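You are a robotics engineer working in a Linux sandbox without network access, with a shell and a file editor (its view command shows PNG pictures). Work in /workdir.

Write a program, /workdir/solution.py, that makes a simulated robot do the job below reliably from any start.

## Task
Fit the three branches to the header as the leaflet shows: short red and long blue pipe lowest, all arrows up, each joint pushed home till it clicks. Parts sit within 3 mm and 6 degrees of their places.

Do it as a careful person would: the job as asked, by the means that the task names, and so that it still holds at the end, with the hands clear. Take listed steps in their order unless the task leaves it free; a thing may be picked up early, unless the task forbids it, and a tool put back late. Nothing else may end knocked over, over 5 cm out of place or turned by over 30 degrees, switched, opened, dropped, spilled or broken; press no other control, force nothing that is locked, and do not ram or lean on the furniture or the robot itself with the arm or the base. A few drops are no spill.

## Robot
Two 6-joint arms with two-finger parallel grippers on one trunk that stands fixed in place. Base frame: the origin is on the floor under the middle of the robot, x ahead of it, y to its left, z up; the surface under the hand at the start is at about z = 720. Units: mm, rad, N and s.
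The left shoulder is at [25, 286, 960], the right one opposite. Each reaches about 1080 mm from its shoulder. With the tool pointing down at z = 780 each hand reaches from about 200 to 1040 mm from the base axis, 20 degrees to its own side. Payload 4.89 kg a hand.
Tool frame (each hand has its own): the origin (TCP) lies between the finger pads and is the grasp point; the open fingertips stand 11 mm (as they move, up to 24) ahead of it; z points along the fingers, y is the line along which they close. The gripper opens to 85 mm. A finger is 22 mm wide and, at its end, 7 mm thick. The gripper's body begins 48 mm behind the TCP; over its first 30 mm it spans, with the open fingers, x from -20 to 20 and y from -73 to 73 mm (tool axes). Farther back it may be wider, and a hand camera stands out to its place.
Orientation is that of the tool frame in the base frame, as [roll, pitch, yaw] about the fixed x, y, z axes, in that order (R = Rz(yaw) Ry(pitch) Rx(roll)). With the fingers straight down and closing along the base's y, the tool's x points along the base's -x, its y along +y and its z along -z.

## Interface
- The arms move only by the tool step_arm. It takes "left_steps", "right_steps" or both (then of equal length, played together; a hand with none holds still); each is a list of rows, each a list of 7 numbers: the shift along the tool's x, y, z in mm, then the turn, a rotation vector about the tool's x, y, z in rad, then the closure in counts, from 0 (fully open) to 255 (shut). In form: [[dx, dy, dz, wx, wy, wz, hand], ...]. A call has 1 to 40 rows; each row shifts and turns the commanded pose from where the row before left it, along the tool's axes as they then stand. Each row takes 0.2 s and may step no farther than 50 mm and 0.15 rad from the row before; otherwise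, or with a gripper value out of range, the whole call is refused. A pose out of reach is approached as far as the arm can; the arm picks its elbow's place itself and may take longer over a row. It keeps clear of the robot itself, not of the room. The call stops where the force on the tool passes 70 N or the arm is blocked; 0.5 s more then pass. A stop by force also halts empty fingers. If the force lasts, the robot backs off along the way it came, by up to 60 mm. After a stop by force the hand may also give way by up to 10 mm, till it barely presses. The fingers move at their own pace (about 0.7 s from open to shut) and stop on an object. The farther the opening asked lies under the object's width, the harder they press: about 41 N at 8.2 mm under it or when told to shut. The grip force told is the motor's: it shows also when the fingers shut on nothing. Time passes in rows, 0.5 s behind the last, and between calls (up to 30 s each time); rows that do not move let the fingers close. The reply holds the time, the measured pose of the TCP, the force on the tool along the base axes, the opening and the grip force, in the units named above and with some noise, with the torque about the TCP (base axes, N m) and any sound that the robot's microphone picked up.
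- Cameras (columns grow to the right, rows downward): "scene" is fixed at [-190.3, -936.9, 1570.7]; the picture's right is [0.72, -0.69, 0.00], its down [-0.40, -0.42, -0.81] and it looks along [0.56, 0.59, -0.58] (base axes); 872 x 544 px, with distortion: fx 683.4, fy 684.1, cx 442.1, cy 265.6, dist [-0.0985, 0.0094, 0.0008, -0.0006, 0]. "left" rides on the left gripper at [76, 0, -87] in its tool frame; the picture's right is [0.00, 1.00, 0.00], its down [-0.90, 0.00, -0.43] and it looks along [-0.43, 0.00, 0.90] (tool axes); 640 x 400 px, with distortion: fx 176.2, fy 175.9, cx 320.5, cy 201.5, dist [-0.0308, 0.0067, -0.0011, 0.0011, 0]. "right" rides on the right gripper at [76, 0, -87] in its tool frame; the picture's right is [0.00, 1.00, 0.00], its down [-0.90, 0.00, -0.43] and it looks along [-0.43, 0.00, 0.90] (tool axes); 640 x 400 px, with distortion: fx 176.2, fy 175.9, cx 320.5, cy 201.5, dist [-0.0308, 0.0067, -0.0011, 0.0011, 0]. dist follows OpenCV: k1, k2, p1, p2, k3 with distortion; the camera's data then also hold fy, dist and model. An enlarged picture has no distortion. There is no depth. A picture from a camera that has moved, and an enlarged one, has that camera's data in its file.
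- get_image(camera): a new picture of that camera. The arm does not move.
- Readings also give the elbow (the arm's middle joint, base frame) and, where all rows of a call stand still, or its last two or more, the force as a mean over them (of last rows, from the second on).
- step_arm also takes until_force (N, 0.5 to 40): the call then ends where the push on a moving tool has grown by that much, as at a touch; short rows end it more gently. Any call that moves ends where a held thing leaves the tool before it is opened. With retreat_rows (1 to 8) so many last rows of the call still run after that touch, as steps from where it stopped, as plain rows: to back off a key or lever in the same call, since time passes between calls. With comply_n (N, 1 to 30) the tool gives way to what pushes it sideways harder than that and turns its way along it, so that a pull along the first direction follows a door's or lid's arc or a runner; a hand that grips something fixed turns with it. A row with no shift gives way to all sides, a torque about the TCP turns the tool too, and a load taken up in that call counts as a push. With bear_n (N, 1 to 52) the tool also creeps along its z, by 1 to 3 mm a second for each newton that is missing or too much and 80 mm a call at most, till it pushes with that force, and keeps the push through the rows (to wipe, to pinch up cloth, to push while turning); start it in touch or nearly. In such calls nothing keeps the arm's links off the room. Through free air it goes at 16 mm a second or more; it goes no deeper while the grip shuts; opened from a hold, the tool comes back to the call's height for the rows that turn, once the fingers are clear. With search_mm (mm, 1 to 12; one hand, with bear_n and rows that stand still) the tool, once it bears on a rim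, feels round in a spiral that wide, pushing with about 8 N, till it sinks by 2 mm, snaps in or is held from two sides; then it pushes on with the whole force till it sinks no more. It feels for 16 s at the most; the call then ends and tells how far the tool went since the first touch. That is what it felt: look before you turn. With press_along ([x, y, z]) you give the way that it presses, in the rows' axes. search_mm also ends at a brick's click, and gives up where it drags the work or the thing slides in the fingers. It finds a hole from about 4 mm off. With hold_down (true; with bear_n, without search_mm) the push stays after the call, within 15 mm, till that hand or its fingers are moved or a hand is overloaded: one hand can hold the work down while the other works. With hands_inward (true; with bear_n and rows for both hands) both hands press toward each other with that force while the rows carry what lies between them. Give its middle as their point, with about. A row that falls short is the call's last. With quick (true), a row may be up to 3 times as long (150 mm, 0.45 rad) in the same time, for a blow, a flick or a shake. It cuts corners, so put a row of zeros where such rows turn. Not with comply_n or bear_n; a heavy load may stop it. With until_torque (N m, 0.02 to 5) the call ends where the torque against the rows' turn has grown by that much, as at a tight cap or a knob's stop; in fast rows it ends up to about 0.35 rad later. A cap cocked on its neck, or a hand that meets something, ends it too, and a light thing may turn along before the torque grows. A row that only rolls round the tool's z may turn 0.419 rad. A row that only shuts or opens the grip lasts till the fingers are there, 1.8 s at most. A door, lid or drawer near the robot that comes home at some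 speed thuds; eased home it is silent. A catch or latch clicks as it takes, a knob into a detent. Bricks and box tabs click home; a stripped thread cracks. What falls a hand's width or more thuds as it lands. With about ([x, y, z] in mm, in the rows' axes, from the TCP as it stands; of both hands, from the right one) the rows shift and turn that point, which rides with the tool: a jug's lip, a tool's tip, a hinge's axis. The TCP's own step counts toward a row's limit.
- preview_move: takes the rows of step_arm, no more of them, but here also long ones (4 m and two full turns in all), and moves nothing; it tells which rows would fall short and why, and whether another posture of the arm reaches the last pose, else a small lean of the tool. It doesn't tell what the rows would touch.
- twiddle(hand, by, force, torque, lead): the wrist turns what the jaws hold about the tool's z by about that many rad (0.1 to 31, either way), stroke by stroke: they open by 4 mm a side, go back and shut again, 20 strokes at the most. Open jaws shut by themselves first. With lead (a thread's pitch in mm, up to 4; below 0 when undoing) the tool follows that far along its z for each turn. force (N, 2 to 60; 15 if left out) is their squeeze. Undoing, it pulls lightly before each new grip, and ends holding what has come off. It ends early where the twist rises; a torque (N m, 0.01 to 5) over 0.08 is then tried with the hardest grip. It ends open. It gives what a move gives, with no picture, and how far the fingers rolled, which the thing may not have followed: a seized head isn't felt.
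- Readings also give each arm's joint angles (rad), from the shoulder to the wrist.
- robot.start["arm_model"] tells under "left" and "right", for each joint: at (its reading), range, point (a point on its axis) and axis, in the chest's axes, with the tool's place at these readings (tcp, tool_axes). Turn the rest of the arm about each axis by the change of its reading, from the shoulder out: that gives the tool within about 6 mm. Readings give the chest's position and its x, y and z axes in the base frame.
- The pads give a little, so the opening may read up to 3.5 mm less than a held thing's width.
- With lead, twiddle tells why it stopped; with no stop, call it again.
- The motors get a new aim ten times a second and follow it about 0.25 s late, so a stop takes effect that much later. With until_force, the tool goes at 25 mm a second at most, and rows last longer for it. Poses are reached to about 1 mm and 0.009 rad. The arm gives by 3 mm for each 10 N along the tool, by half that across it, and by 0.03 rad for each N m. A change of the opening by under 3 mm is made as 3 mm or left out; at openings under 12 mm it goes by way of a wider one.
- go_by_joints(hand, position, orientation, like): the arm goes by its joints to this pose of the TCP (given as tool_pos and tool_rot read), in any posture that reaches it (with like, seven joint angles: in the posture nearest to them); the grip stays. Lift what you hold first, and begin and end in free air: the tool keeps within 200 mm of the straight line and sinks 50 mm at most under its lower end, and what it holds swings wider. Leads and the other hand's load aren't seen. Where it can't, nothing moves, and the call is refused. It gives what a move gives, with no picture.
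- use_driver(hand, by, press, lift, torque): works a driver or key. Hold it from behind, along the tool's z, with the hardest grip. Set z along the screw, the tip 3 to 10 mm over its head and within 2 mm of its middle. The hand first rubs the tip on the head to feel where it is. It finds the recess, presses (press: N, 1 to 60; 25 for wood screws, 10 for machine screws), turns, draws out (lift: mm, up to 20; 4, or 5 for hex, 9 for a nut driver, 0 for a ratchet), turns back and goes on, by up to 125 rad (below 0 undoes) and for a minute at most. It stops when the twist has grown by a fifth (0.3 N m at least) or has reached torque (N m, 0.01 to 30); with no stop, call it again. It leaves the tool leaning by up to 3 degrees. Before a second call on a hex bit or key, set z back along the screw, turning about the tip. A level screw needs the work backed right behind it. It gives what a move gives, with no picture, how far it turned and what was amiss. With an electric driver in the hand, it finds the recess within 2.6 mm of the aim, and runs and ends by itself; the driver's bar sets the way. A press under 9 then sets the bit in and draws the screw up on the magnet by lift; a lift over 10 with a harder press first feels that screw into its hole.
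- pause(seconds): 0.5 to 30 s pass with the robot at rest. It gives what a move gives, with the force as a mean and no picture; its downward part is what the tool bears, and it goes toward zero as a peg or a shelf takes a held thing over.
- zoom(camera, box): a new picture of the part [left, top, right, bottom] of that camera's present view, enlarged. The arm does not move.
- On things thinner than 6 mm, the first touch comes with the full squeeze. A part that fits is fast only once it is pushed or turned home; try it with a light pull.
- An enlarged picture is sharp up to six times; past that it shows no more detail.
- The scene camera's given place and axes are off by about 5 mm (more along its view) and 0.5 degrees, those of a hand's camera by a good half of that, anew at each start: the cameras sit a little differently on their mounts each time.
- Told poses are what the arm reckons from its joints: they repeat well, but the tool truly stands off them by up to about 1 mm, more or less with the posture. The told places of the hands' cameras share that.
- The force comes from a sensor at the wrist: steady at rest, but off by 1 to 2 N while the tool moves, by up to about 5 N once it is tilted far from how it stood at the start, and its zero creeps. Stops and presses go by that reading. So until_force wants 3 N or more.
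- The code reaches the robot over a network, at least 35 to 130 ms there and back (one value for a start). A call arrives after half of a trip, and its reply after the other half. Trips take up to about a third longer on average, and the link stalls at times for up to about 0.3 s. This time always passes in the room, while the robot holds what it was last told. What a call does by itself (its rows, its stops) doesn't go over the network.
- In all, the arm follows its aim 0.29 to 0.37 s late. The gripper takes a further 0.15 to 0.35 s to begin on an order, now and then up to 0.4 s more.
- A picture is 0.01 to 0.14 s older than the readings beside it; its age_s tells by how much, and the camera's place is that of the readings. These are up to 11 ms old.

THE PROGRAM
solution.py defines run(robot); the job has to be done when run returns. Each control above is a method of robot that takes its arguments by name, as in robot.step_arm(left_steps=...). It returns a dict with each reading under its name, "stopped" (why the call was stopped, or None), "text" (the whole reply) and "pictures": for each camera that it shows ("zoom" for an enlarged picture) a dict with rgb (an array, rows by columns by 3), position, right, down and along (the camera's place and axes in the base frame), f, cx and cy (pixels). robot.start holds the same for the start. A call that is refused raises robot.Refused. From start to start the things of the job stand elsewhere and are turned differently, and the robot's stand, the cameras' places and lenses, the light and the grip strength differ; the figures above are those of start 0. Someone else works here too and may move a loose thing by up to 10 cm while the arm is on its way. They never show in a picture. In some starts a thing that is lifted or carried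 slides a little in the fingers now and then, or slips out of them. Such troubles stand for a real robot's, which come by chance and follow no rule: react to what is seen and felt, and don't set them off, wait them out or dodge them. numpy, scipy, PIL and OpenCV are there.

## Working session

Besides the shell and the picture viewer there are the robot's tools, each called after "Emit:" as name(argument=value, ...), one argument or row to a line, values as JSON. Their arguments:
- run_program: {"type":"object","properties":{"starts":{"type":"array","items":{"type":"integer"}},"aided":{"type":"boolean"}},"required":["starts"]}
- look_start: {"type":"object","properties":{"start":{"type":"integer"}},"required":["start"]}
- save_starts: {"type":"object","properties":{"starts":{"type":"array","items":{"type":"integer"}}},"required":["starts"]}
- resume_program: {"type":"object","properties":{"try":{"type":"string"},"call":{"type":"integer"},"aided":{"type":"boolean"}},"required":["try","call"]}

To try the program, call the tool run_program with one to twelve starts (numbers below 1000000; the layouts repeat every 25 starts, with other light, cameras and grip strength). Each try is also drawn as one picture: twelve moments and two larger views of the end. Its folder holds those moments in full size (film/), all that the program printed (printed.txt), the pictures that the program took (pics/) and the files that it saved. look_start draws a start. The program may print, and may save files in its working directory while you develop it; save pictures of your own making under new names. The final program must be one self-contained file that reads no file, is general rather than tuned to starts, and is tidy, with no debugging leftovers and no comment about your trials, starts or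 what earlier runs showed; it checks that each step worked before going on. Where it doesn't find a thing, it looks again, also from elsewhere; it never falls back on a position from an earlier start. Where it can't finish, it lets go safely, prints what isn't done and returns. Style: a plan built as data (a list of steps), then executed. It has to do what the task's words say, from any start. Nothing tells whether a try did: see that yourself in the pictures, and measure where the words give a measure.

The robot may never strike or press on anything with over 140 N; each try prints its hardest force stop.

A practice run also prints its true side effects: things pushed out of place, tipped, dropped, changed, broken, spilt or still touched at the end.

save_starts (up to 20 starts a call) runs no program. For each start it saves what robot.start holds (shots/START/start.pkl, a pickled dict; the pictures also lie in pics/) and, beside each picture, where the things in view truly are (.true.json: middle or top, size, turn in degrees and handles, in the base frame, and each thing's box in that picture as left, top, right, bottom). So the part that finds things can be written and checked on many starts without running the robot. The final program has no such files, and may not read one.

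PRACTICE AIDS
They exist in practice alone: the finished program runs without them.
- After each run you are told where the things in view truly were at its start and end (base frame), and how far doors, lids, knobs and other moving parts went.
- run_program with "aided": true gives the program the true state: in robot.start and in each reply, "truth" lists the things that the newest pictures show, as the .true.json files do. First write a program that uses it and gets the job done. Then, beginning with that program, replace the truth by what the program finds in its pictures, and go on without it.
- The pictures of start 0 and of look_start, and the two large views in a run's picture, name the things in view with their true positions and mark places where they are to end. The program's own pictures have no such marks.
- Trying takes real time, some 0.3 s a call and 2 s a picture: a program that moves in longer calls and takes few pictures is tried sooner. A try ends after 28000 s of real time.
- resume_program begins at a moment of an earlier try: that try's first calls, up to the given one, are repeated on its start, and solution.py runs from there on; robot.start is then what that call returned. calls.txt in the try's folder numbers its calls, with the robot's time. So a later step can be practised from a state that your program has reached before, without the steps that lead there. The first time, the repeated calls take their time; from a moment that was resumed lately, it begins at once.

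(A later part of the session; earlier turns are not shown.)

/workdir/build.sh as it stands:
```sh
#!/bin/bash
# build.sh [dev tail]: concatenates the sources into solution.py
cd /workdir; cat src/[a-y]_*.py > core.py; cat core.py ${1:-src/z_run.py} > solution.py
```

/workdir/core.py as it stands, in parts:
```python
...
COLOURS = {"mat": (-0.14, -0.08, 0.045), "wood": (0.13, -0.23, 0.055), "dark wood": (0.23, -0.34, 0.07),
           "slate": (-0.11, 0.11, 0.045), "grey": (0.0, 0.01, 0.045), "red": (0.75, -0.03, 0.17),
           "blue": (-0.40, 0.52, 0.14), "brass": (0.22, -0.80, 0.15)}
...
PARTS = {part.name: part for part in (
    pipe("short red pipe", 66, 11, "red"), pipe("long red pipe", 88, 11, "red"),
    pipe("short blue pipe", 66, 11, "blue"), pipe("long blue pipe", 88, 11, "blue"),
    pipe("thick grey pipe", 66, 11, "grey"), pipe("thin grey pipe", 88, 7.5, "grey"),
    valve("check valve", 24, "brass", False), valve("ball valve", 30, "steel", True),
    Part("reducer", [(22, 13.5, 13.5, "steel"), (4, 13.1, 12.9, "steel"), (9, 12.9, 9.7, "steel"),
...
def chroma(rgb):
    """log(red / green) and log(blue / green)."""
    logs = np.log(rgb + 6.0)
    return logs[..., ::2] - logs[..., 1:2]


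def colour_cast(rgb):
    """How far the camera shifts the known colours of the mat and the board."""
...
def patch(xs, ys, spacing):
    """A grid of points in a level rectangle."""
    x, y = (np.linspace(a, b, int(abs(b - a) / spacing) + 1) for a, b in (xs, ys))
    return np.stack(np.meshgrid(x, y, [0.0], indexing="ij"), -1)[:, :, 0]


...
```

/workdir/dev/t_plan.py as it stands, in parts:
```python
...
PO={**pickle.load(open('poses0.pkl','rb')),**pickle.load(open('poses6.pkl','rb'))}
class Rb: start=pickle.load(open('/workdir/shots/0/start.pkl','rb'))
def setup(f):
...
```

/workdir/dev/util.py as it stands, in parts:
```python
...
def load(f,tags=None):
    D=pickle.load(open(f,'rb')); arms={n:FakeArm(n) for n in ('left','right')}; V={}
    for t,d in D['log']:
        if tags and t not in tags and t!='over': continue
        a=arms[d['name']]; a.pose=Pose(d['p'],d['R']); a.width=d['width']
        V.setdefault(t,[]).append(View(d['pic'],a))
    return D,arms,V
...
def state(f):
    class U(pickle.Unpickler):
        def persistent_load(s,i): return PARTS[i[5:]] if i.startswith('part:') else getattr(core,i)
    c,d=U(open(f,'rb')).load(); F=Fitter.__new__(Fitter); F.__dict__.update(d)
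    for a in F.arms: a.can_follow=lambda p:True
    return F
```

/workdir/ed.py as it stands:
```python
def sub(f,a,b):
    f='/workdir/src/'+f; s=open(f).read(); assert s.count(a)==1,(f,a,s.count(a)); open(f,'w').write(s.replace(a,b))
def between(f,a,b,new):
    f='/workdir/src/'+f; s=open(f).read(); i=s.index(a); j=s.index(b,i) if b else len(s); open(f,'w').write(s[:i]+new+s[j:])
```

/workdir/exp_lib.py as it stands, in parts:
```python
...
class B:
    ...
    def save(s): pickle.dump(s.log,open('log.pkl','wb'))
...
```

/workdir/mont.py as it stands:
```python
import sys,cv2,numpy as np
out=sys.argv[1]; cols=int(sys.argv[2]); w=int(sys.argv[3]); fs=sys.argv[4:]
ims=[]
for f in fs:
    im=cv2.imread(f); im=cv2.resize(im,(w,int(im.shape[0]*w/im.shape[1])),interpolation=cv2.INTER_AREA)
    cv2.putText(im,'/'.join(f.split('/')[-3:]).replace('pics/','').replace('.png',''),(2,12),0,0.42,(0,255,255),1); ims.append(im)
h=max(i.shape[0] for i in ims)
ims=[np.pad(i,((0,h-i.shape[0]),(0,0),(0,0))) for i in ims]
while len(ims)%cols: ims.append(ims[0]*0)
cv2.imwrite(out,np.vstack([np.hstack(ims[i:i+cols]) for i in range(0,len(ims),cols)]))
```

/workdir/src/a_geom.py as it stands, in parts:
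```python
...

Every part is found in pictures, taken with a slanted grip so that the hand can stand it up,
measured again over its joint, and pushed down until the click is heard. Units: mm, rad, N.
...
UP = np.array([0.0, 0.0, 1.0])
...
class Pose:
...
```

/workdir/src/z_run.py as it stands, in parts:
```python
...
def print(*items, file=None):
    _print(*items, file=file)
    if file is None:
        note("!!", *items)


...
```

Emit:
run_program(
  starts=[51,52,54,57],
)

```text
start 51: the program ran to its end; ended at 579 s after 362 calls; force stops 0; side effects: none; picture: runs/024_start51/film.png
truly, at the start (base frame, mm): short red pipe middle [712.0, 323.0, 731.0], turned 23.0 degrees; check valve middle [586.0, -324.0, 746.0], turned 176.0 degrees; long red pipe middle [448.0, 53.0, 743.0], turned 162.0 degrees; red stop end middle [792.0, -241.0, 734.0], turned 18.0 degrees; long blue pipe middle [617.0, 474.0, 731.0], turned 79.0 degrees; ball valve middle [522.0, -370.0, 734.0], turned -89.0 degrees; short blue pipe middle [677.0, 276.0, 743.0], turned -164.0 degrees; blue stop end middle [444.0, -63.0, 746.0], turned -137.0 degrees; thick grey pipe middle [530.0, 380.0, 743.0], turned -99.0 degrees; pipe reducer middle [615.0, -432.0, 733.0], turned -100.0 degrees; thin grey pipe middle [548.0, 340.0, 780.0], turned -90.0 degrees; white stop end middle [462.0, -281.0, 742.0], turned 127.0 degrees; header stand middle [538.0, 20.0, 768.0], turned -90.0 degrees; header kit board middle [548.0, 20.0, 737.0], turned -90.0 degrees; air vent middle [510.0, 524.0, 762.0], turned -90.0 degrees; leaflet middle [824.0, -10.0, 853.0], turned -92.0 degrees
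truly, at the end (base frame, mm): short red pipe middle [712.0, 323.0, 731.0], turned 23.0 degrees; check valve middle [586.0, -324.0, 746.0], turned 176.0 degrees; long red pipe middle [448.0, 53.0, 743.0], turned 162.0 degrees; red stop end middle [792.0, -241.0, 734.0], turned 18.0 degrees; long blue pipe middle [617.0, 474.0, 731.0], turned 79.0 degrees; ball valve middle [522.0, -370.0, 734.0], turned -89.0 degrees; short blue pipe middle [677.0, 276.0, 743.0], turned -164.0 degrees; blue stop end middle [444.0, -63.0, 746.0], turned -137.0 degrees; thick grey pipe middle [530.0, 380.0, 743.0], turned -99.0 degrees; pipe reducer middle [615.0, -432.0, 733.0], turned -100.0 degrees; thin grey pipe middle [548.0, 339.0, 780.0], turned -104.0 degrees; white stop end middle [462.0, -281.0, 742.0], turned 127.0 degrees; red thermometer middle [448.0, 596.0, 743.0], turned -90.0 degrees; blue valve cap middle [433.0, 665.0, 735.0], turned -90.0 degrees; air vent middle [510.0, 596.0, 762.0], turned -90.0 degrees; blue valve cap middle [433.0, 730.0, 735.0], turned -90.0 degrees
fit the long blue pipe to the blue branch: there is no way to get at the long blue pipe
fit the long blue pipe to the blue branch: there is no way to get at the long blue pipe
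fit the long blue pipe to the blue branch: there is no way to get at the long blue pipe
fit the long blue pipe to the blue branch: there is no way to get at the long blue pipe
fit the long blue pipe to the blue branch: there is no way to get at the long blue pipe
fit the long blue pipe to the blue branch: there is no way to get at the long blue pipe
fit the long blue pipe to the blue branch: there is no way to get at the long blue pipe
fit the long blue pipe to the blue branch: there is no way to get at the long blue pipe
Not done: fit the long blue pipe to the blue branch; fit the short red pipe to the red branch; fit the thick grey pipe to the white branch; fit the ball valve to the blue branch; fit the check valve to the red branch; fit the reducer to the white branch; fit the short blue pipe to the blue branch; fit the long red pipe to the red branch; fit the thin grey pipe to the white branch; fit the blue stop end to the blue branch; fit the red stop end to the red branch; fit the white stop end to the white branch

start 52: the program ran to its end; ended at 56 s after 60 calls; force stops 0; side effects: none; picture: runs/024_start52/film.png
truly, at the start (base frame, mm): short red pipe middle [647.0, 319.0, 743.0], turned -116.0 degrees; check valve middle [430.0, -193.0, 746.0], turned 167.0 degrees; long red pipe middle [461.0, 145.0, 743.0], turned -161.0 degrees; red stop end middle [389.0, -150.0, 734.0], turned 170.0 degrees; long blue pipe middle [658.0, 197.0, 743.0], turned -175.0 degrees; ball valve middle [394.0, -386.0, 739.0], turned 162.0 degrees; short blue pipe middle [421.0, 54.0, 743.0], turned 0.0 degrees; blue stop end middle [662.0, -467.0, 734.0], turned 126.0 degrees; thick grey pipe middle [451.0, 300.0, 743.0], turned 0.0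 degrees; pipe reducer middle [633.0, -295.0, 745.0], turned 123.0 degrees; thin grey pipe middle [548.0, 290.0, 780.0], turned -90.0 degrees; white stop end middle [436.0, -59.0, 742.0], turned -126.0 degrees; air vent middle [510.0, 474.0, 762.0], turned -90.0 degrees; leaflet middle [804.0, 42.0, 853.0], turned -91.0 degrees; blue thermometer middle [448.0, 474.0, 743.0], turned -90.0 degrees; air vent middle [510.0, 546.0, 762.0], turned -90.0 degrees
truly, at the end (base frame, mm): short red pipe middle [647.0, 319.0, 743.0], turned -116.0 degrees; check valve middle [430.0, -193.0, 746.0], turned 167.0 degrees; long red pipe middle [461.0, 145.0, 743.0], turned -161.0 degrees; red stop end middle [389.0, -150.0, 734.0], turned 170.0 degrees; long blue pipe middle [658.0, 197.0, 743.0], turned -175.0 degrees; ball valve middle [394.0, -386.0, 739.0], turned 162.0 degrees; short blue pipe middle [421.0, 54.0, 743.0], turned 0.0 degrees; blue stop end middle [662.0, -467.0, 734.0], turned 126.0 degrees; thick grey pipe middle [451.0, 300.0, 743.0], turned 0.0 degrees; pipe reducer middle [633.0, -295.0, 745.0], turned 123.0 degrees; thin grey pipe middle [548.0, 290.0, 780.0], turned -90.0 degrees; white stop end middle [436.0, -59.0, 742.0], turned -126.0 degrees; blue valve cap middle [433.0, 680.0, 735.0], turned -90.0 degrees; blue valve cap middle [433.0, 615.0, 735.0], turned -90.0 degrees; red thermometer middle [448.0, 546.0, 743.0], turned -90.0 degrees; air vent middle [510.0, 546.0, 762.0], turned -90.0 degrees
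find the header: the header is not in sight
find the header: the header is not in sight
find the header: the header is not in sight
Not done: find the header; find the parts; fit the long blue pipe to the blue branch; fit the short red pipe to the red branch; fit the thick grey pipe to the white branch; fit the ball valve to the blue branch; fit the check valve to the red branch; fit the reducer to the white branch; fit the short blue pipe to the blue branch; fit the long red pipe to the red branch; fit the thin grey pipe to the white branch; fit the blue stop end to the blue branch; fit the red stop end to the red branch; fit the white stop end to the white branch

start 54: the program ran to its end; ended at 2098 s after 1243 calls; force stops 0; side effects: none; picture: runs/024_start54/film.png
truly, at the start (base frame, mm): short red pipe middle [474.0, 157.0, 743.0], turned -120.0 degrees; check valve middle [440.0, 18.0, 734.0], turned 168.0 degrees; long red pipe middle [481.0, 271.0, 743.0], turned 31.0 degrees; red stop end middle [514.0, -393.0, 734.0], turned 175.0 degrees; long blue pipe middle [720.0, 337.0, 743.0], turned 139.0 degrees; ball valve middle [722.0, -324.0, 746.0], turned -47.0 degrees; short blue pipe middle [715.0, 264.0, 743.0], turned -29.0 degrees; blue stop end middle [475.0, -333.0, 746.0], turned -94.0 degrees; thick grey pipe middle [481.0, 85.0, 743.0], turned 36.0 degrees; pipe reducer middle [591.0, -360.0, 739.0], turned -33.0 degrees; thin grey pipe middle [598.0, 340.0, 780.0], turned -90.0 degrees; white stop end middle [494.0, -122.0, 742.0], turned -14.0 degrees; header stand middle [588.0, 20.0, 768.0], turned -90.0 degrees; header kit board middle [598.0, 20.0, 737.0], turned -90.0 degrees; air vent middle [560.0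, 524.0, 762.0], turned -90.0 degrees
truly, at the end (base frame, mm): short red pipe middle [588.0, 115.0, 815.0], turned 168.0 degrees; check valve middle [588.0, 115.0, 860.0], turned 90.0 degrees; long red pipe middle [588.0, 115.0, 917.0], turned -57.0 degrees; red stop end middle [588.0, 115.0, 957.0], turned 178.0 degrees; long blue pipe middle [588.0, 20.0, 826.0], turned 156.0 degrees; ball valve middle [582.0, 20.0, 885.0], turned -90.0 degrees; short blue pipe middle [588.0, 20.0, 934.0], turned 179.0 degrees; blue stop end middle [588.0, 20.0, 963.0], turned -131.0 degrees; thick grey pipe middle [588.0, -75.0, 815.0], turned 155.0 degrees; pipe reducer middle [588.0, -75.0, 855.0], turned -134.0 degrees; thin grey pipe middle [588.0, -75.0, 906.0], turned 15.0 degrees; white stop end middle [588.0, -75.0, 946.0], turned -159.0 degrees; red thermometer middle [498.0, 596.0, 743.0], turned -90.0 degrees; blue valve cap middle [483.0, 665.0, 735.0], turned -90.0 degrees; blue valve cap middle [483.0, 730.0, 735.0], turned -90.0 degrees; air vent middle [560.0, 596.0, 762.0], turned -90.0 degrees
fit the thick grey pipe to the white branch: forced drop
fit the thick grey pipe to the white branch: forced drop
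fit the thick grey pipe to the white branch: forced drop
fit the check valve to the red branch: forced drop
fit the check valve to the red branch: the check valve did not come up
fit the short blue pipe to the blue branch: the short blue pipe did not come up
fit the short blue pipe to the blue branch: forced drop
fit the long red pipe to the red branch: forced drop
fit the long red pipe to the red branch: the part slipped out of the right hand
All three branches are fitted.

start 57: the program ran to its end; ended at 1577 s after 1056 calls; force stops 0; side effects: none; picture: runs/024_start57/film.png
truly, at the start (base frame, mm): short red pipe middle [704.0, 404.0, 731.0], turned 86.0 degrees; check valve middle [485.0, -196.0, 734.0], turned -139.0 degrees; long red pipe middle [555.0, 381.0, 743.0], turned -91.0 degrees; red stop end middle [522.0, -301.0, 746.0], turned 165.0 degrees; long blue pipe middle [760.0, 416.0, 731.0], turned 74.0 degrees; ball valve middle [554.0, -242.0, 746.0], turned 99.0 degrees; short blue pipe middle [542.0, 111.0, 743.0], turned 68.0 degrees; blue stop end middle [544.0, -108.0, 746.0], turned -32.0 degrees; thick grey pipe middle [432.0, 294.0, 731.0], turned 177.0 degrees; pipe reducer middle [606.0, -427.0, 733.0], turned -36.0 degrees; thin grey pipe middle [648.0, 340.0, 780.0], turned -90.0 degrees; white stop end middle [703.0, -340.0, 742.0], turned -172.0 degrees; header stand middle [638.0, 20.0, 768.0], turned -90.0 degrees; header kit board middle [648.0, 20.0, 737.0], turned -90.0 degrees; leaflet middle [910.0, -87.0, 853.0], turned -91.0 degrees
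truly, at the end (base frame, mm): short red pipe middle [667.0, 140.0, 777.0], turned -134.0 degrees; check valve middle [485.0, -196.0, 734.0], turned -139.0 degrees; long red pipe middle [555.0, 381.0, 743.0], turned -91.0 degrees; red stop end middle [522.0, -301.0, 746.0], turned 165.0 degrees; long blue pipe middle [638.0, 20.0, 826.0], turned 170.0 degrees; ball valve middle [554.0, -242.0, 746.0], turned 99.0 degrees; short blue pipe middle [542.0, 111.0, 743.0], turned 68.0 degrees; blue stop end middle [544.0, -108.0, 746.0], turned -32.0 degrees; thick grey pipe middle [432.0, 294.0, 731.0], turned 177.0 degrees; pipe reducer middle [606.0, -427.0, 733.0], turned -36.0 degrees; thin grey pipe middle [648.0, 340.0, 780.0], turned -90.0 degrees; white stop end middle [703.0, -340.0, 742.0], turned -172.0 degrees; red thermometer middle [548.0, 596.0, 743.0], turned -90.0 degrees; blue valve cap middle [533.0, 665.0, 735.0], turned -90.0 degrees; blue valve cap middle [533.0, 730.0, 735.0], turned -90.0 degrees; blue thermometer middle [548.0, 524.0, 743.0], turned -90.0 degrees
fit the short red pipe to the red branch: forced drop
fit the short red pipe to the red branch: the short red pipe is not in sight
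fit the short red pipe to the red branch: the short red pipe is not in sight
fit the short red pipe to the red branch: the short red pipe is not in sight
fit the short red pipe to the red branch: the short red pipe is not in sight
fit the short red pipe to the red branch: the short red pipe is not in sight
fit the short red pipe to the red branch: the short red pipe is not in sight
fit the short red pipe to the red branch: the short red pipe is not in sight
Not done: fit the short red pipe to the red branch; fit the thick grey pipe to the white branch; fit the ball valve to the blue branch; fit the check valve to the red branch; fit the reducer to the white branch; fit the short blue pipe to the blue branch; fit the long red pipe to the red branch; fit the thin grey pipe to the white branch; fit the blue stop end to the blue branch; fit the red stop end to the red branch; fit the white stop end to the white branch
```

```bash
cd /workdir && cat runs/024_start52/notes.txt | cut -c1-250; ls runs/024_start52/pics | head -20; head -30 runs/024_start51/notes.txt | cut -c1-200
```

```text
== find the header 0.0
!! find the header: the header is not in sight
== find the header 18.5
!! find the header: the header is not in sight
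== find the header 32.8
!! find the header: the header is not in sight
== clear the hands 48.1
!! Not done: find the header; find the parts; fit the long blue pipe to the blue branch; fit the short red pipe to the red branch; fit the thick grey pipe to the white branch; fit the ball valve to the blue branch; fit the check valve to the red bran
000_left.json
000_left.png
000_right.json
000_right.png
000_scene.json
000_scene.png
003_zoom.json
003_zoom.png
006_zoom.json
006_zoom.png
010_zoom.json
010_zoom.png
013_zoom.json
013_zoom.png
017_zoom.json
017_zoom.png
020_zoom.json
020_zoom.png
026_zoom.json
026_zoom.png
== find the header 0.0
calibration [538.31  20.11 719.77] [0.73 0.79 0.76 0.8  0.79 0.78 0.77 0.79 0.74 0.73] [ 0.11  4.1  -3.07 -0.   -0.   -0.  ] [-4.13  0.01 -4.2  -0.   -0.01 -0.  ]
== find the parts 63.0
  faces [  nan   nan   nan  0.88 -0.02  0.87]
  faces [ nan  nan  nan  nan 0.38 0.16]
  faces [ nan  nan  nan  nan 0.41 0.36]
  faces [0.13  nan  nan  nan 0.12 0.05]
  faces [  nan   nan   nan  0.21  0.35 -0.08]
  faces [nan nan nan nan nan nan]
  faces [nan nan nan nan nan nan]
  found short red pipe [174.38 303.32  11.22] [-0.39  0.92 -0.01] 0.84 0.26
  found long red pipe [-90.2   33.4   22.83] [ 0.32  0.95 -0.02] 0.88 0.25
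  found short blue pipe [138.59 255.55  22.78] [ 0.27 -0.96  0.  ] 0.89 0.3
  found long blue pipe [ 79.11 454.19   8.69] [ 0.98 -0.2  -0.  ] 0.87 0.25
  found thick grey pipe [-29.64 136.39  32.  ] [ 0.01 -1.   -0.05] 0.28 0.05
  found check valve [  48.48 -343.79   26.38] [0.04 1.   0.02] 0.65 0.52
  found ball valve [ -16.23 -383.56   16.35] [-1.   -0.02  0.05] 0.7 0.55
  found reducer [  77.05 -456.01   11.96] [ 0.97 -0.23  0.01] 0.55 0.04
  found red stop end [ 254.64 -258.12   11.43] [-0.34  0.92  0.2 ] 0.85 0.73
  found blue stop end [-92.91 -82.83  26.53] [ 0.72 -0.7   0.04] 0.72 0.6
  found white stop end [ -74.94 -301.24   22.12] [0.81 0.59 0.04] 0.64 0.17
== fit the long blue pipe to the blue branch 100.0
  inspect long blue pipe [ 78.85 453.57  11.27] [ 0.98 -0.2   0.  ] 0.97 0.43
!! fit the long blue pipe to the blue branch: there is no way to get at the long blue pipe
== fit the long blue pipe to the blue branch 123.8
  faces [  nan   nan   nan  0.86 -0.03  0.86]
  faces [ nan  nan  nan  nan 0.35 0.2 ]
  faces [0.54  nan  nan  nan 0.44 0.36]
  faces [  nan   nan   nan  0.31  0.3  -0.14]
  faces [  nan   nan   nan  0.15 -0.04 -0.02]
```

```bash
cd /workdir && python3 mont.py v/a.png 2 640 runs/024_start52/pics/003_zoom.png runs/024_start52/pics/006_zoom.png runs/024_start52/pics/010_zoom.png runs/024_start52/pics/013_zoom.png runs/024_start51/pics/003_zoom.png runs/024_start51/pics/006_zoom.png; cat runs/024_start52/pics/003_zoom.json
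```

```text
{"position": [525.1, -247.5, 1196.9], "right": [0.1531, 0.9882, -0.0013], "down": [0.8913, -0.1376, 0.4321], "along": [0.4267, -0.0674, -0.9019], "f": 169.3, "cx": 322.1, "cy": 199.0, "age_s": 0.027}
```

View /workdir/v/a.png

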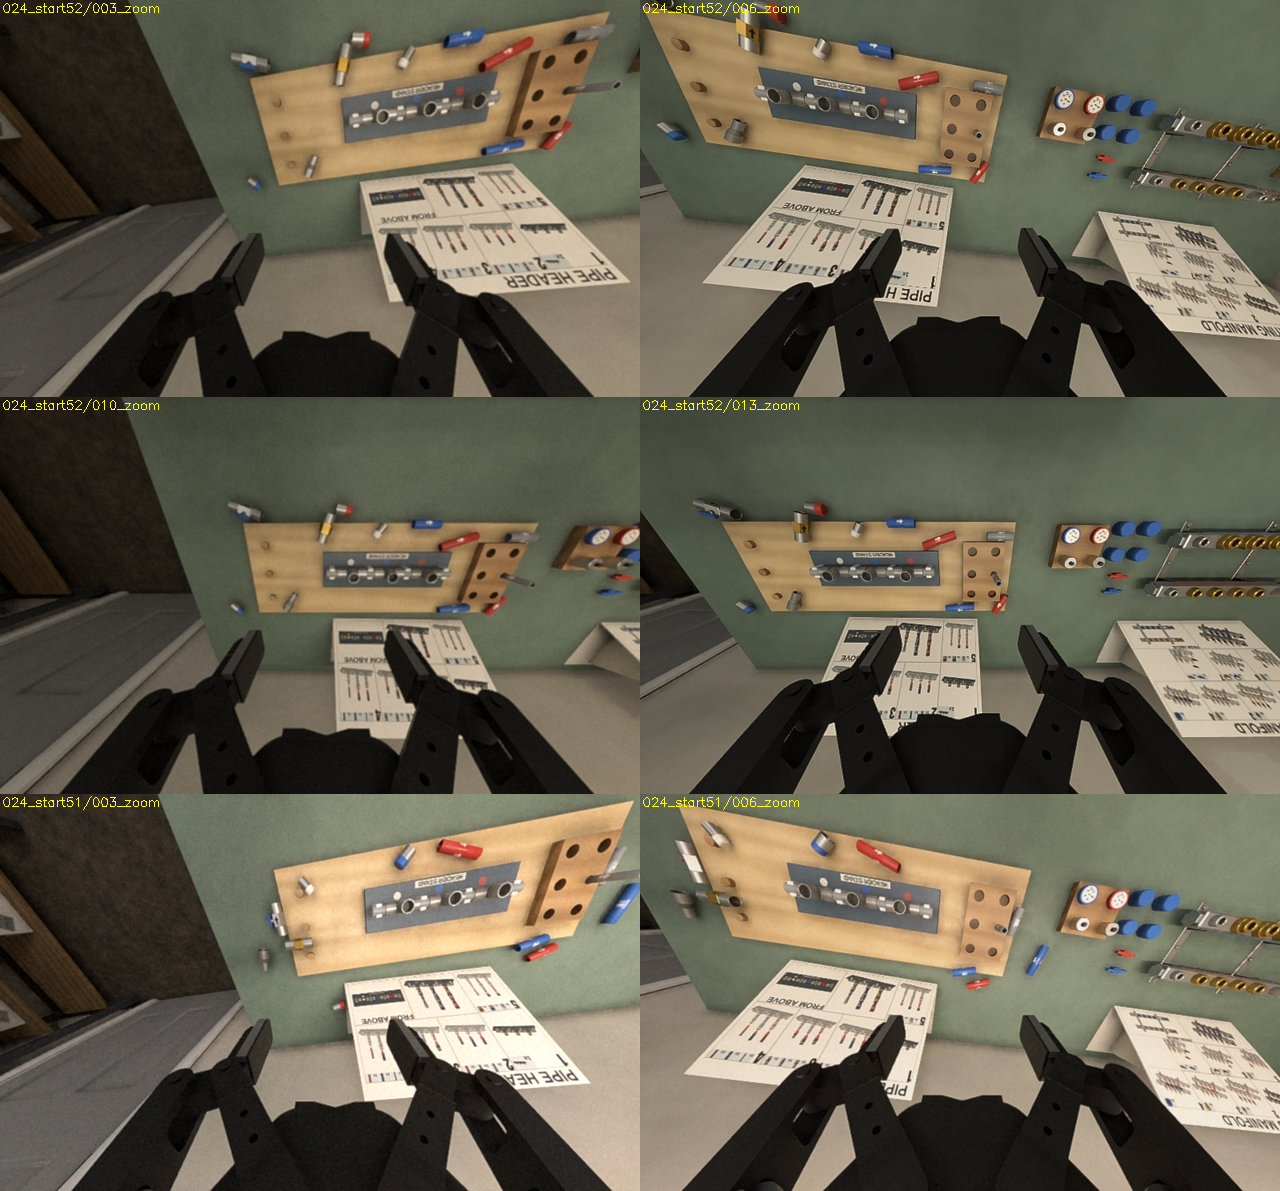

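Emit:
save_starts(
  starts=[50,51,52,53,54,55,56,57,58,59,60,61,75,76,77,78,79,80,81,82],
)

```text
shots/50: start.pkl, pics/000_scene.true.json, pics/000_right.true.json, pics/000_left.true.json
shots/51: start.pkl, pics/000_scene.true.json, pics/000_right.true.json, pics/000_left.true.json
shots/52: start.pkl, pics/000_scene.true.json, pics/000_right.true.json, pics/000_left.true.json
shots/53: start.pkl, pics/000_scene.true.json, pics/000_right.true.json, pics/000_left.true.json
shots/54: start.pkl, pics/000_scene.true.json, pics/000_right.true.json, pics/000_left.true.json
shots/55: start.pkl, pics/000_scene.true.json, pics/000_right.true.json, pics/000_left.true.json
shots/56: start.pkl, pics/000_scene.true.json, pics/000_right.true.json, pics/000_left.true.json
shots/57: start.pkl, pics/000_scene.true.json, pics/000_right.true.json, pics/000_left.true.json
shots/58: start.pkl, pics/000_scene.true.json, pics/000_right.true.json, pics/000_left.true.json
shots/59: start.pkl, pics/000_scene.true.json, pics/000_right.true.json, pics/000_left.true.json
shots/60: start.pkl, pics/000_scene.true.json, pics/000_right.true.json, pics/000_left.true.json
shots/61: start.pkl, pics/000_scene.true.json, pics/000_right.true.json, pics/000_left.true.json
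shots/75: start.pkl, pics/000_scene.true.json, pics/000_right.true.json, pics/000_left.true.json
shots/76: start.pkl, pics/000_scene.true.json, pics/000_right.true.json, pics/000_left.true.json
shots/77: start.pkl, pics/000_scene.true.json, pics/000_right.true.json, pics/000_left.true.json
shots/78: start.pkl, pics/000_scene.true.json, pics/000_right.true.json, pics/000_left.true.json
shots/79: start.pkl, pics/000_scene.true.json, pics/000_right.true.json, pics/000_left.true.json
shots/80: start.pkl, pics/000_scene.true.json, pics/000_right.true.json, pics/000_left.true.json
shots/81: start.pkl, pics/000_scene.true.json, pics/000_right.true.json, pics/000_left.true.json
shots/82: start.pkl, pics/000_scene.true.json, pics/000_right.true.json, pics/000_left.true.json
```

Emit:
save_starts(
  starts=[83,84,85,86,100,101,102,103,104,105,106,107,108,109,110,111,125,126,127,128],
)

```text
shots/83: start.pkl, pics/000_scene.true.json, pics/000_right.true.json, pics/000_left.true.json
shots/84: start.pkl, pics/000_scene.true.json, pics/000_right.true.json, pics/000_left.true.json
shots/85: start.pkl, pics/000_scene.true.json, pics/000_right.true.json, pics/000_left.true.json
shots/86: start.pkl, pics/000_scene.true.json, pics/000_right.true.json, pics/000_left.true.json
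shots/100: start.pkl, pics/000_scene.true.json, pics/000_right.true.json, pics/000_left.true.json
shots/101: start.pkl, pics/000_scene.true.json, pics/000_right.true.json, pics/000_left.true.json
shots/102: start.pkl, pics/000_scene.true.json, pics/000_right.true.json, pics/000_left.true.json
shots/103: start.pkl, pics/000_scene.true.json, pics/000_right.true.json, pics/000_left.true.json
shots/104: start.pkl, pics/000_scene.true.json, pics/000_right.true.json, pics/000_left.true.json
shots/105: start.pkl, pics/000_scene.true.json, pics/000_right.true.json, pics/000_left.true.json
shots/106: start.pkl, pics/000_scene.true.json, pics/000_right.true.json, pics/000_left.true.json
shots/107: start.pkl, pics/000_scene.true.json, pics/000_right.true.json, pics/000_left.true.json
shots/108: start.pkl, pics/000_scene.true.json, pics/000_right.true.json, pics/000_left.true.json
shots/109: start.pkl, pics/000_scene.true.json, pics/000_right.true.json, pics/000_left.true.json
shots/110: start.pkl, pics/000_scene.true.json, pics/000_right.true.json, pics/000_left.true.json
shots/111: start.pkl, pics/000_scene.true.json, pics/000_right.true.json, pics/000_left.true.json
shots/125: start.pkl, pics/000_scene.true.json, pics/000_right.true.json, pics/000_left.true.json
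shots/126: start.pkl, pics/000_scene.true.json, pics/000_right.true.json, pics/000_left.true.json
shots/127: start.pkl, pics/000_scene.true.json, pics/000_right.true.json, pics/000_left.true.json
shots/128: start.pkl, pics/000_scene.true.json, pics/000_right.true.json, pics/000_left.true.json
```

Emit:
save_starts(
  starts=[129,130,131,132,133,134,135,136,150,151,152,153,154,155,156,157,158,159,160,161],
)

```text
shots/129: start.pkl, pics/000_scene.true.json, pics/000_right.true.json, pics/000_left.true.json
shots/130: start.pkl, pics/000_scene.true.json, pics/000_right.true.json, pics/000_left.true.json
shots/131: start.pkl, pics/000_scene.true.json, pics/000_right.true.json, pics/000_left.true.json
shots/132: start.pkl, pics/000_scene.true.json, pics/000_right.true.json, pics/000_left.true.json
shots/133: start.pkl, pics/000_scene.true.json, pics/000_right.true.json, pics/000_left.true.json
shots/134: start.pkl, pics/000_scene.true.json, pics/000_right.true.json, pics/000_left.true.json
shots/135: start.pkl, pics/000_scene.true.json, pics/000_right.true.json, pics/000_left.true.json
shots/136: start.pkl, pics/000_scene.true.json, pics/000_right.true.json, pics/000_left.true.json
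shots/150: start.pkl, pics/000_scene.true.json, pics/000_right.true.json, pics/000_left.true.json
shots/151: start.pkl, pics/000_scene.true.json, pics/000_right.true.json, pics/000_left.true.json
shots/152: start.pkl, pics/000_scene.true.json, pics/000_right.true.json, pics/000_left.true.json
shots/153: start.pkl, pics/000_scene.true.json, pics/000_right.true.json, pics/000_left.true.json
shots/154: start.pkl, pics/000_scene.true.json, pics/000_right.true.json, pics/000_left.true.json
shots/155: start.pkl, pics/000_scene.true.json, pics/000_right.true.json, pics/000_left.true.json
shots/156: start.pkl, pics/000_scene.true.json, pics/000_right.true.json, pics/000_left.true.json
shots/157: start.pkl, pics/000_scene.true.json, pics/000_right.true.json, pics/000_left.true.json
shots/158: start.pkl, pics/000_scene.true.json, pics/000_right.true.json, pics/000_left.true.json
shots/159: start.pkl, pics/000_scene.true.json, pics/000_right.true.json, pics/000_left.true.json
shots/160: start.pkl, pics/000_scene.true.json, pics/000_right.true.json, pics/000_left.true.json
shots/161: start.pkl, pics/000_scene.true.json, pics/000_right.true.json, pics/000_left.true.json
```

```bash
cd /workdir && ls shots | sort -n | tr '\n' ' '; ls shots/52 shots/52/pics; head -c 700 shots/52/pics/*left*.true.json; cat dev/t_parts.py | head -20
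```

```text
0 1 2 3 4 5 6 7 8 9 10 11 50 51 52 53 54 55 56 57 58 59 60 61 75 76 77 78 79 80 81 82 83 84 85 86 100 101 102 103 104 105 106 107 108 109 110 111 125 126 127 128 129 130 131 132 133 134 135 136 150 151 152 153 154 155 156 157 158 159 160 161 shots/52:
pics
start.pkl

shots/52/pics:
000_left.json
000_left.png
000_left.true.json
000_right.json
000_right.png
000_right.true.json
000_scene.json
000_scene.png
000_scene.true.json
{"time_s": 0.0, "things": [{"name": "short red pipe", "centre": [647.0, 319.0, 743.0], "size": [22.0, 22.0, 66.0], "yaw": -116.0, "tilt": 90, "foot_top_z": [732.0, 754.0], "box": [333, 159, 358, 194]}, {"name": "check valve", "centre": [430.0, -193.0, 746.0], "size": [28.0, 32.0, 68.0], "yaw": 167.0, "tilt": 90, "foot_top_z": [732.0, 760.0], "box": [-19, -2, 34, 69]}, {"name": "long red pipe", "centre": [461.0, 145.0, 743.0], "size": [22.0, 22.0, 88.0], "yaw": -161.0, "tilt": 90, "foot_top_z": [731.0, 755.0], "box": [211, 43, 270, 83]}, {"name": "red stop end", "centre": [389.0, -150.0, 734.0], "size": [27.0, 27.0, 36.0], "yaw": 170.0, "tilt": 90, "foot_top_z": [715.0, 752.0], "box": [-10, -from util import *
import sys
CAL=pickle.load(open('cal.pkl','rb'))
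def tname(n): return 'pipe reducer' if n=='reducer' else n
def get(f):
    D,arms,V=load(f); kit,m=CAL[f]
    for n,a in arms.items(): a.mount=m[n]
    return D,arms,V,kit
def brute(part,t,views):
    best=[]
    c=np.array(t['centre'])
    for s,d in product((1,-1),(0,) if t['tilt'] in (0,90,180) else range(-80,90,15)):
        a=level(np.radians(t['yaw']+90*s+d))
        if t['tilt']<20 or t['tilt']>160: a=UP*s
        for spin in (np.arange(0,6.28,0.52) if part.handle else [0,.52] if part.hexagon else [0]):
            pose=Pose(c,axes(a,UP+.01*level(1))@turn(UP*spin))
            p,sc=fit_pose(part,pose,views,(1.5,1.5,1.5,.1,.1,.2 if part.hexagon else 1e-3),guesses=30)
            best.append((sc.mean(),p))
    best.sort(key=lambda b:-b[0]); return best[0]
if __name__=='__main__':
```

```bash
cd /workdir/dev && cat > t_col.py <<'EOF'
from util import *
import json,os
KIT={}
for d in glob.glob('/workdir/shots/*'):
    n=int(d.split('/')[-1])
    for f in glob.glob(d+'/pics/*.true.json'):
        for t in json.load(open(f))['things']:
            if t['name']=='thin grey pipe': KIT[n%25]=Pose((t['centre'][0]-10,t['centre'][1]-320,720))
def proj(pic,P):
    r=(P-pic['position'])@np.array([pic['right'],pic['down'],pic['along']]).T
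    s=r[:,:2]/np.maximum(r[:,2:],1); q=(s**2).sum(1,keepdims=True); k=pic['dist']
    uv=s*(1+k[0]*q+k[1]*q*q)*pic['f']+(pic['cx'],pic['cy']); ok=(q[:,0]<3.5)&(uv[:,0]>5)&(uv[:,0]<635)&(uv[:,1]>5)&(uv[:,1]<225)
    return uv[ok].astype(int)
REG={'mat':np.vstack([patch((-300,-170),(-450,450),10).reshape(-1,3),patch((-150,150),(-520,-420),10).reshape(-1,3),patch((-150,150),(400,460),10).reshape(-1,3)]),
 'wood':np.vstack([patch((-110,-70),(-350,200),5).reshape(-1,3),patch((80,130),(-350,200),5).reshape(-1,3),patch((-100,120),(-290,-200),5).reshape(-1,3)])+12*UP,
 'slate':np.vstack([patch((32,44),(-160,160),2).reshape(-1,3),patch((-44,-32),(70,160),2).reshape(-1,3),patch((-44,-32),(-160,-70),2).reshape(-1,3)])+24*UP,
 'dwood':patch((-65,85),(280,300),3).reshape(-1,3)+34*UP}
def data():
  for n in sorted(int(d) for d in os.listdir('/workdir/shots')):
    s=pickle.load(open(f'/workdir/shots/{n}/start.pkl','rb'))
    for cam in ('left','right'):
        pic=s['pictures'][cam]; rgb=cv2.GaussianBlur(pic['rgb'].astype(np.float32),(0,0),1); out={}
        for k,P in REG.items():
            uv=proj(pic,KIT[n%25](P))
            out[k]=np.median(rgb[uv[:,1],uv[:,0]],0) if len(uv)>30 else np.full(3,np.nan)
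        yield n,cam,pic,out
if __name__=='__main__':
    rows=[]
    for n,cam,pic,o in data():
        c={k:chroma(v) for k,v in o.items()}
        rows.append(np.r_[n,c['mat'],c['wood']-c['mat'],c['slate']-c['mat'],c['dwood']-c['mat'],o['mat'][1],o['wood'][1],o['wood'][0],colour_cast(pic['rgb'].astype(np.float32))])
    rows=np.array(rows); np.save('/tmp/col.npy',rows)
    for q in (0,3,10,50,90,97,100): print(q,np.nanpercentile(rows,q,axis=0)[1:])
    print(rows[np.isin(rows[:,0],(51,52))])
    print(np.ma.corrcoef(np.ma.masked_invalid(rows[:,1:12].T)).data.round(1))
EOF
python3 t_col.py
```

```text
0 [ -0.22  -0.22   0.2   -0.19  -0.02   0.12   0.3   -0.25  77.88 115.35 136.85  -0.08  -0.12]
3 [ -0.17  -0.2    0.24  -0.18  -0.01   0.14   0.31  -0.24  84.25 129.24 146.49  -0.04  -0.1 ]
10 [ -0.14  -0.17   0.25  -0.18   0.     0.15   0.32  -0.24  92.19 140.15 163.49  -0.02  -0.09]
50 [ -0.1   -0.13   0.26  -0.16   0.02   0.18   0.34  -0.21 106.79 160.39 191.97   0.03  -0.05]
90 [ -0.06  -0.08   0.27  -0.14   0.04   0.19   0.36  -0.17 125.27 186.23 220.66   0.06   0.02]
97 [ -0.04  -0.06   0.27  -0.13   0.05   0.2    0.37  -0.16 135.   199.76 233.95   0.07   0.08]
100 [ -0.01  -0.04   0.27  -0.12   0.07   0.2    0.38  -0.14 154.76 225.21 254.06   0.09   0.12]
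[[ 51.    -0.04  -0.19   0.25  -0.15   0.01   0.2    0.3   -0.14 115.   158.52 197.52  -0.01   0.07]
 [ 51.    -0.04  -0.18   0.24  -0.13   0.04   0.18   0.32  -0.18 127.35 185.87 229.18   0.08  -0.09]
 [ 52.    -0.07  -0.19   0.26  -0.17  -0.01   0.2    0.32  -0.17 102.93 145.39 176.19  -0.03   0.08]
 [ 52.    -0.05  -0.21   0.25  -0.15   0.04   0.18   0.35  -0.2  106.56 158.44 194.03  -0.05   0.08]]
[[ 1.  -0.7 -0.4 -0.  -0.1  0.2 -0.3  0.2  0.   0.   0.3]
 [-0.7  1.   0.3 -0.1 -0.  -0.2  0.1 -0.1 -0.1 -0.1 -0.3]
 [-0.4  0.3  1.  -0.2  0.  -0.   0.2  0.  -0.3 -0.4 -0.4]
 [-0.  -0.1 -0.2  1.   0.4 -0.1 -0.1 -0.1  0.6  0.6  0.6]
 [-0.1 -0.   0.   0.4  1.  -0.7  0.5 -0.6  0.   0.2  0.1]
 [ 0.2 -0.2 -0.  -0.1 -0.7  1.  -0.4  0.6  0.  -0.1 -0.1]
 [-0.3  0.1  0.2 -0.1  0.5 -0.4  1.  -0.8 -0.4 -0.3 -0.3]
 [ 0.2 -0.1  0.  -0.1 -0.6  0.6 -0.8  1.   0.1 -0.   0. ]
 [ 0.  -0.1 -0.3  0.6  0.   0.  -0.4  0.1  1.   0.9  0.9]
 [ 0.  -0.1 -0.4  0.6  0.2 -0.1 -0.3 -0.   0.9  1.   1. ]
 [ 0.3 -0.3 -0.4  0.6  0.1 -0.1 -0.3  0.   0.9  1.   1. ]]
```

```bash
cd /workdir && python3 - <<'EOF'
from ed import *
between('d_vision.py','def colour_cast(rgb):','def colour_shares','''def colour_cast(rgb):
    """How far the camera shifts the known colours of the mat and the board."""
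    rgb = cv2.GaussianBlur(rgb, (0, 0), 2)
    pixels = chroma(rgb[rgb[..., 1] > 55])
    edges = np.linspace(-0.255, 0.255, 52)
    counts = [np.histogram2d(*(pixels - COLOURS[name][:2]).T, (edges, edges))[0] for name in ("mat", "wood")]
    both = np.prod([ndimage.gaussian_filter(count, 2.0) for count in counts], 0)
    return edges[list(np.unravel_index(both.argmax(), both.shape))] + 0.005


''')
EOF
./build.sh; cd dev; cat > t_col2.py <<'EOF'
from t_col import *
R=[]
for n,cam,pic,o in data():
    true=np.nanmean([chroma(o[k])-COLOURS[k][:2] for k in ('mat','wood')],0)
    c=colour_cast(pic['rgb'].astype(np.float32)); R.append(np.r_[n,cam=='left',true,c-true,o['mat'][1],o['wood'][0]])
R=np.array(R); e=np.linalg.norm(R[:,4:6],axis=1)
print(np.nanpercentile(e,[50,90,100])); print(R[np.argsort(-e)[:6]])
print('extreme casts');print(R[np.argsort(R[:,3])[[0,1,2,-3,-2,-1]]]); print('bright');print(R[np.argsort(R[:,6])[[0,1,2,3,-4,-3,-2,-1]]])
EOF
python3 t_col2.py
```

```text
[0.01 0.01 0.02]
[[105.     0.     0.05  -0.04  -0.01  -0.02 103.93 209.1 ]
 [ 78.     0.     0.02  -0.07   0.02  -0.01 154.76 253.71]
 [101.     1.     0.04  -0.     0.    -0.02 120.47 217.72]
 [ 81.     1.     0.04  -0.08  -0.    -0.02 102.14 184.85]
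 [ 55.     0.     0.05  -0.07   0.01  -0.02 103.19 200.28]
 [ 56.     1.     0.05  -0.05  -0.01  -0.02 101.42 194.25]]
extreme casts
[[158.     1.     0.07  -0.14  -0.    -0.    98.09 179.73]
 [161.     1.     0.08  -0.14   0.    -0.01 119.61 208.24]
 [158.     0.     0.07  -0.13   0.    -0.01 136.25 254.06]
 [132.     1.     0.01   0.02  -0.01  -0.   110.16 184.34]
 [136.     1.     0.     0.02  -0.    -0.   101.71 160.01]
 [132.     0.    -0.03   0.04   0.    -0.   104.25 173.83]]
bright
[[133.     1.     0.04  -0.02  -0.01  -0.    77.88 136.85]
 [152.     0.     0.03  -0.07  -0.     0.    79.32 138.93]
 [103.     0.     0.01  -0.08  -0.     0.    80.15 142.92]
 [152.     1.    -0.    -0.02   0.    -0.01  81.76 146.4 ]
 [158.     0.     0.07  -0.13   0.    -0.01 136.25 254.06]
 [153.     0.     0.    -0.07  -0.    -0.01 146.11 230.66]
 [153.     1.     0.06  -0.05  -0.     0.   147.85 236.56]
 [ 78.     0.     0.02  -0.07   0.02  -0.01 154.76 253.71]]
```

```bash
cd /workdir/dev && cat > t_why.py <<'EOF'
from util import *
import matplotlib
F=state(sys.argv[1]); name=sys.argv[2]; part=PARTS[name]
print([a.cast for a in F.arms])
c=F.clutter[0]; ch=c.chart
pal=np.array([(80,130,80),(230,190,130),(150,110,60),(70,90,130),(200,200,200),(220,30,30),(30,60,220),(220,180,0)],np.float32)
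im=(ch.shares@pal)*(ch.seen[...,None]); im2=im.copy(); im2[c.gaps==0]=(255,0,255)
cv2.imwrite('/workdir/v/a.png',cv2.resize(np.vstack([im[::-1,::-1],im2[::-1,::-1]])[...,::-1].astype(np.uint8),None,fx=1.4,fy=1.4))
EOF
sed -i '/matplotlib/d' t_why.py; python3 t_why.py ../runs/024_start51/state1.pkl "long blue pipe"
```

```text
[array([-0.02,  0.09]), array([ 0.08, -0.08])]
```

View /workdir/v/a.png

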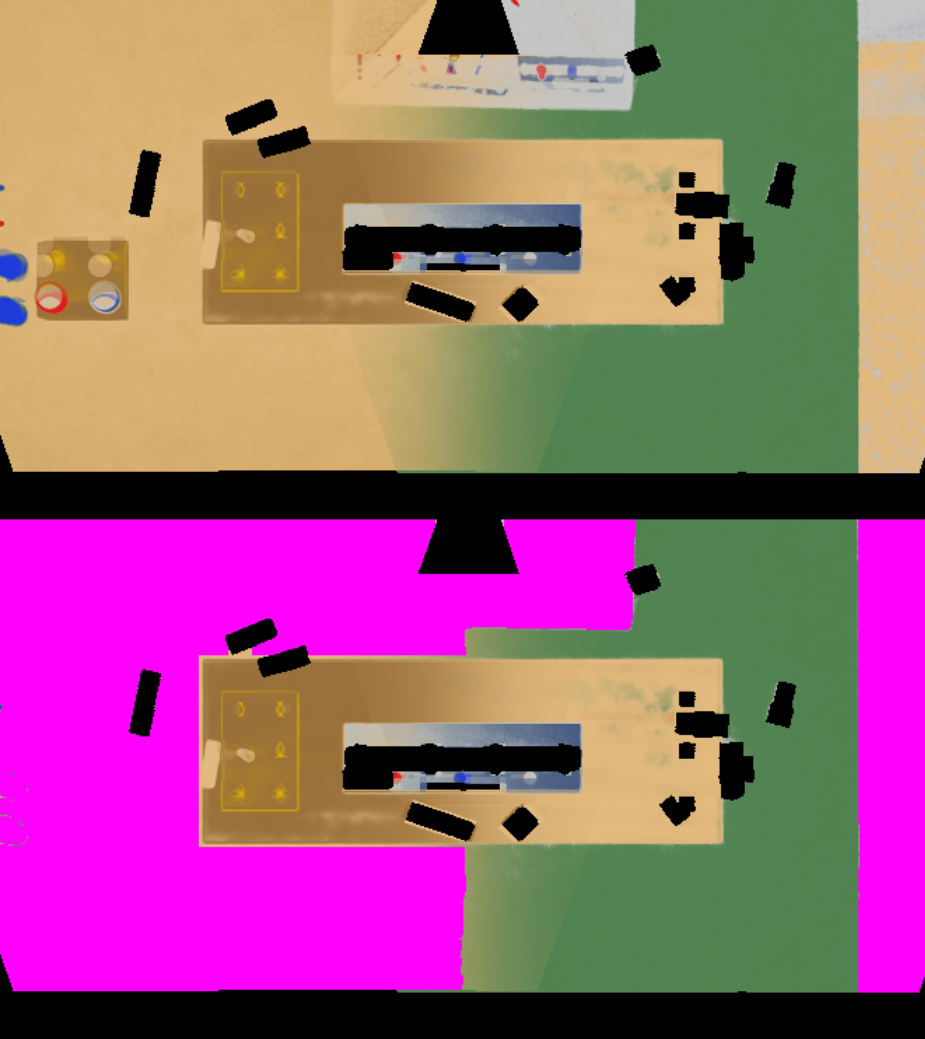

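```bash
cd /workdir && awk '/== fit the short red/,0' runs/024_start57/notes.txt | grep -v faces | head -40 | cut -c1-160; ls runs/024_start57/film; ls runs/024_start57/pics | tail -3; grep -n "FORCED\|!!" -A1 runs/024_start54/notes.txt | grep -v "==\|--" | cut -c1-170
```

```text
== fit the short red pipe to the red branch 202.2
  inspect short red pipe [ 65.73 383.65  11.76] [-1.    0.08 -0.  ] 0.99 0.48
  pick short red pipe left EndGrip 1.65 s 6 th 90.0 reach 7 False open 82
  last look [ 0.19 -0.7  -0.  ] [0.92]
  down [-0.25 -0.28 -0.21] False [0.5 0.2 0.3]
  shut 65.9 66 [0.4 0.4 0.5] 31.9
  in hand [-0.45  0.12  0.48] 0.19 [1.06]
  in hand [0.75 0.06 0.21] 0.29 [0.99]
  laid [-0.45  0.19  0.06] False [192. 188.  11.]
  inspect short red pipe [190.94 188.47  11.35] [0.71 0.71 0.01] 1.03 0.47
  pick short red pipe left Grip 1.41 s 6.92 th 62.0 reach 6 False open 38
  last look [ 0.16  0.16 -0.  ] [0.94]
  down [-0.34 -0.26 -0.28] False [ 0.8 -0.8  0.3]
  shut 21.6 22.0 [ 0.4 -0.7 -0.1] 31.8
  in hand [0.17 0.5  0.39] 0.1 [1.03]
  FORCED DROP short red pipe [ 19.85 106.13 139.51] [ 0.14 -0.03  0.99]
!! fit the short red pipe to the red branch: forced drop
== fit the short red pipe to the red branch 300.3
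  left in joint? 0.04 0.04 [-0.91  1.55  4.44] [-0.02 -0.02 -1.  ]
  found long red pipe [-82.45 361.39  24.39] [-1. -0. -0.] 0.87 0.33
  found short blue pipe [-96.3   91.51  23.71] [-0.92  0.4  -0.  ] 0.88 0.31
  found thick grey pipe [-205.94  275.1    10.42] [0.05 1.   0.01] 0.74 0.3
  found thin grey pipe [ 10.22 319.93  60.57] [-0.01  0.01  1.  ] 0.7 0.15
  found check valve [-152.09 -216.81   12.23] [ 0.65 -0.76  0.1 ] 0.6 0.5
  found ball valve [ -83.57 -268.29   24.83] [ 0.99  0.13 -0.01] 0.66 0.51
  found reducer [ -36.21 -445.21    9.5 ] [ 0.61  0.78 -0.13] 0.49 0.04
  found red stop end [-116.   -320.56   24.61] [0.27 0.96 0.01] 0.79 0.67
  found blue stop end [ -93.37 -126.9    25.95] [0.53 0.84 0.08] 0.8 0.64
  found white stop end [  64.66 -360.58   22.32] [ 0.13 -0.99  0.04] 0.75 0.16
  found long red pipe [-82.31 361.5   23.6 ] [-1.   -0.01 -0.01] 0.9 0.35
  found short blue pipe [-95.89  91.54  22.5 ] [-0.92  0.4   0.01] 1.0 0.42
  found thick grey pipe [-205.79  274.28   12.2 ] [ 0.06  1.   -0.02] 0.8 0.3
  found thin grey pipe [ 10.38 320.4   59.83] [-0.  0.  1.] 0.79 0.22
  found check valve [-152.7  -215.95   13.41] [ 0.67 -0.74  0.03] 0.66 0.49
  found ball valve [ -84.   -268.61   26.09] [ 0.99  0.13 -0.01] 0.77 0.56
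  found reducer [ -33.15 -449.56   13.14] [-0.57 -0.76  0.31] 0.43 0.0
  found red stop end [-115.87 -320.1    26.1 ] [0.25 0.97 0.07] 0.81 0.67
  found blue stop end [ -93.74 -126.89   26.17] [0.55 0.84 0.06] 0.8 0.64
  found white stop end [  64.2  -360.41   21.72] [ 0.14 -0.99  0.04] 0.69 0.19
  found long red pipe [-82.32 361.31  23.91] [-1.   -0.01 -0.01] 0.88 0.34
00_0s.png
01_55s.png
02_99s.png
03_174s.png
04_247s.png
05_389s.png
06_547s.png
07_796s.png
08_931s.png
09_1147s.png
10_1345s.png
11_1577s.png
996_zoom.png
999_zoom.json
999_zoom.png
56:  FORCED DROP thick grey pipe [-14.75 -72.09 133.99] [0.17 0.1  0.98]
57:!! fit the thick grey pipe to the white branch: forced drop
83:  FORCED DROP thick grey pipe [-171.45 -107.49   41.33] [0.02 1.   0.03]
84:!! fit the thick grey pipe to the white branch: forced drop
85-  in hand [ 0.41  0.15 -0.71] 0.15 [0.84]
111:  FORCED DROP thick grey pipe [-124.77 -100.07   61.13] [0.45 0.44 0.78]
112:!! fit the thick grey pipe to the white branch: forced drop
174:  FORCED DROP check valve [-98.2   82.    63.17] [-0.6  -0.28  0.75]
175:!! fit the check valve to the red branch: forced drop
203:!! fit the check valve to the red branch: the check valve did not come up
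255:!! fit the short blue pipe to the blue branch: the short blue pipe did not come up
269:  FORCED DROP short blue pipe [150.13 250.47  50.73] [-0.98  0.19 -0.01]
270:!! fit the short blue pipe to the blue branch: forced drop
271-  in hand [0.64 0.01 0.97] 0.92 [0.78]
299:  FORCED DROP long red pipe [-98.72  97.72  66.96] [ 0.7  -0.26  0.66]
300:!! fit the long red pipe to the red branch: forced drop
320:!! fit the long red pipe to the red branch: the part slipped out of the right hand
405:!! All three branches are fitted.
```

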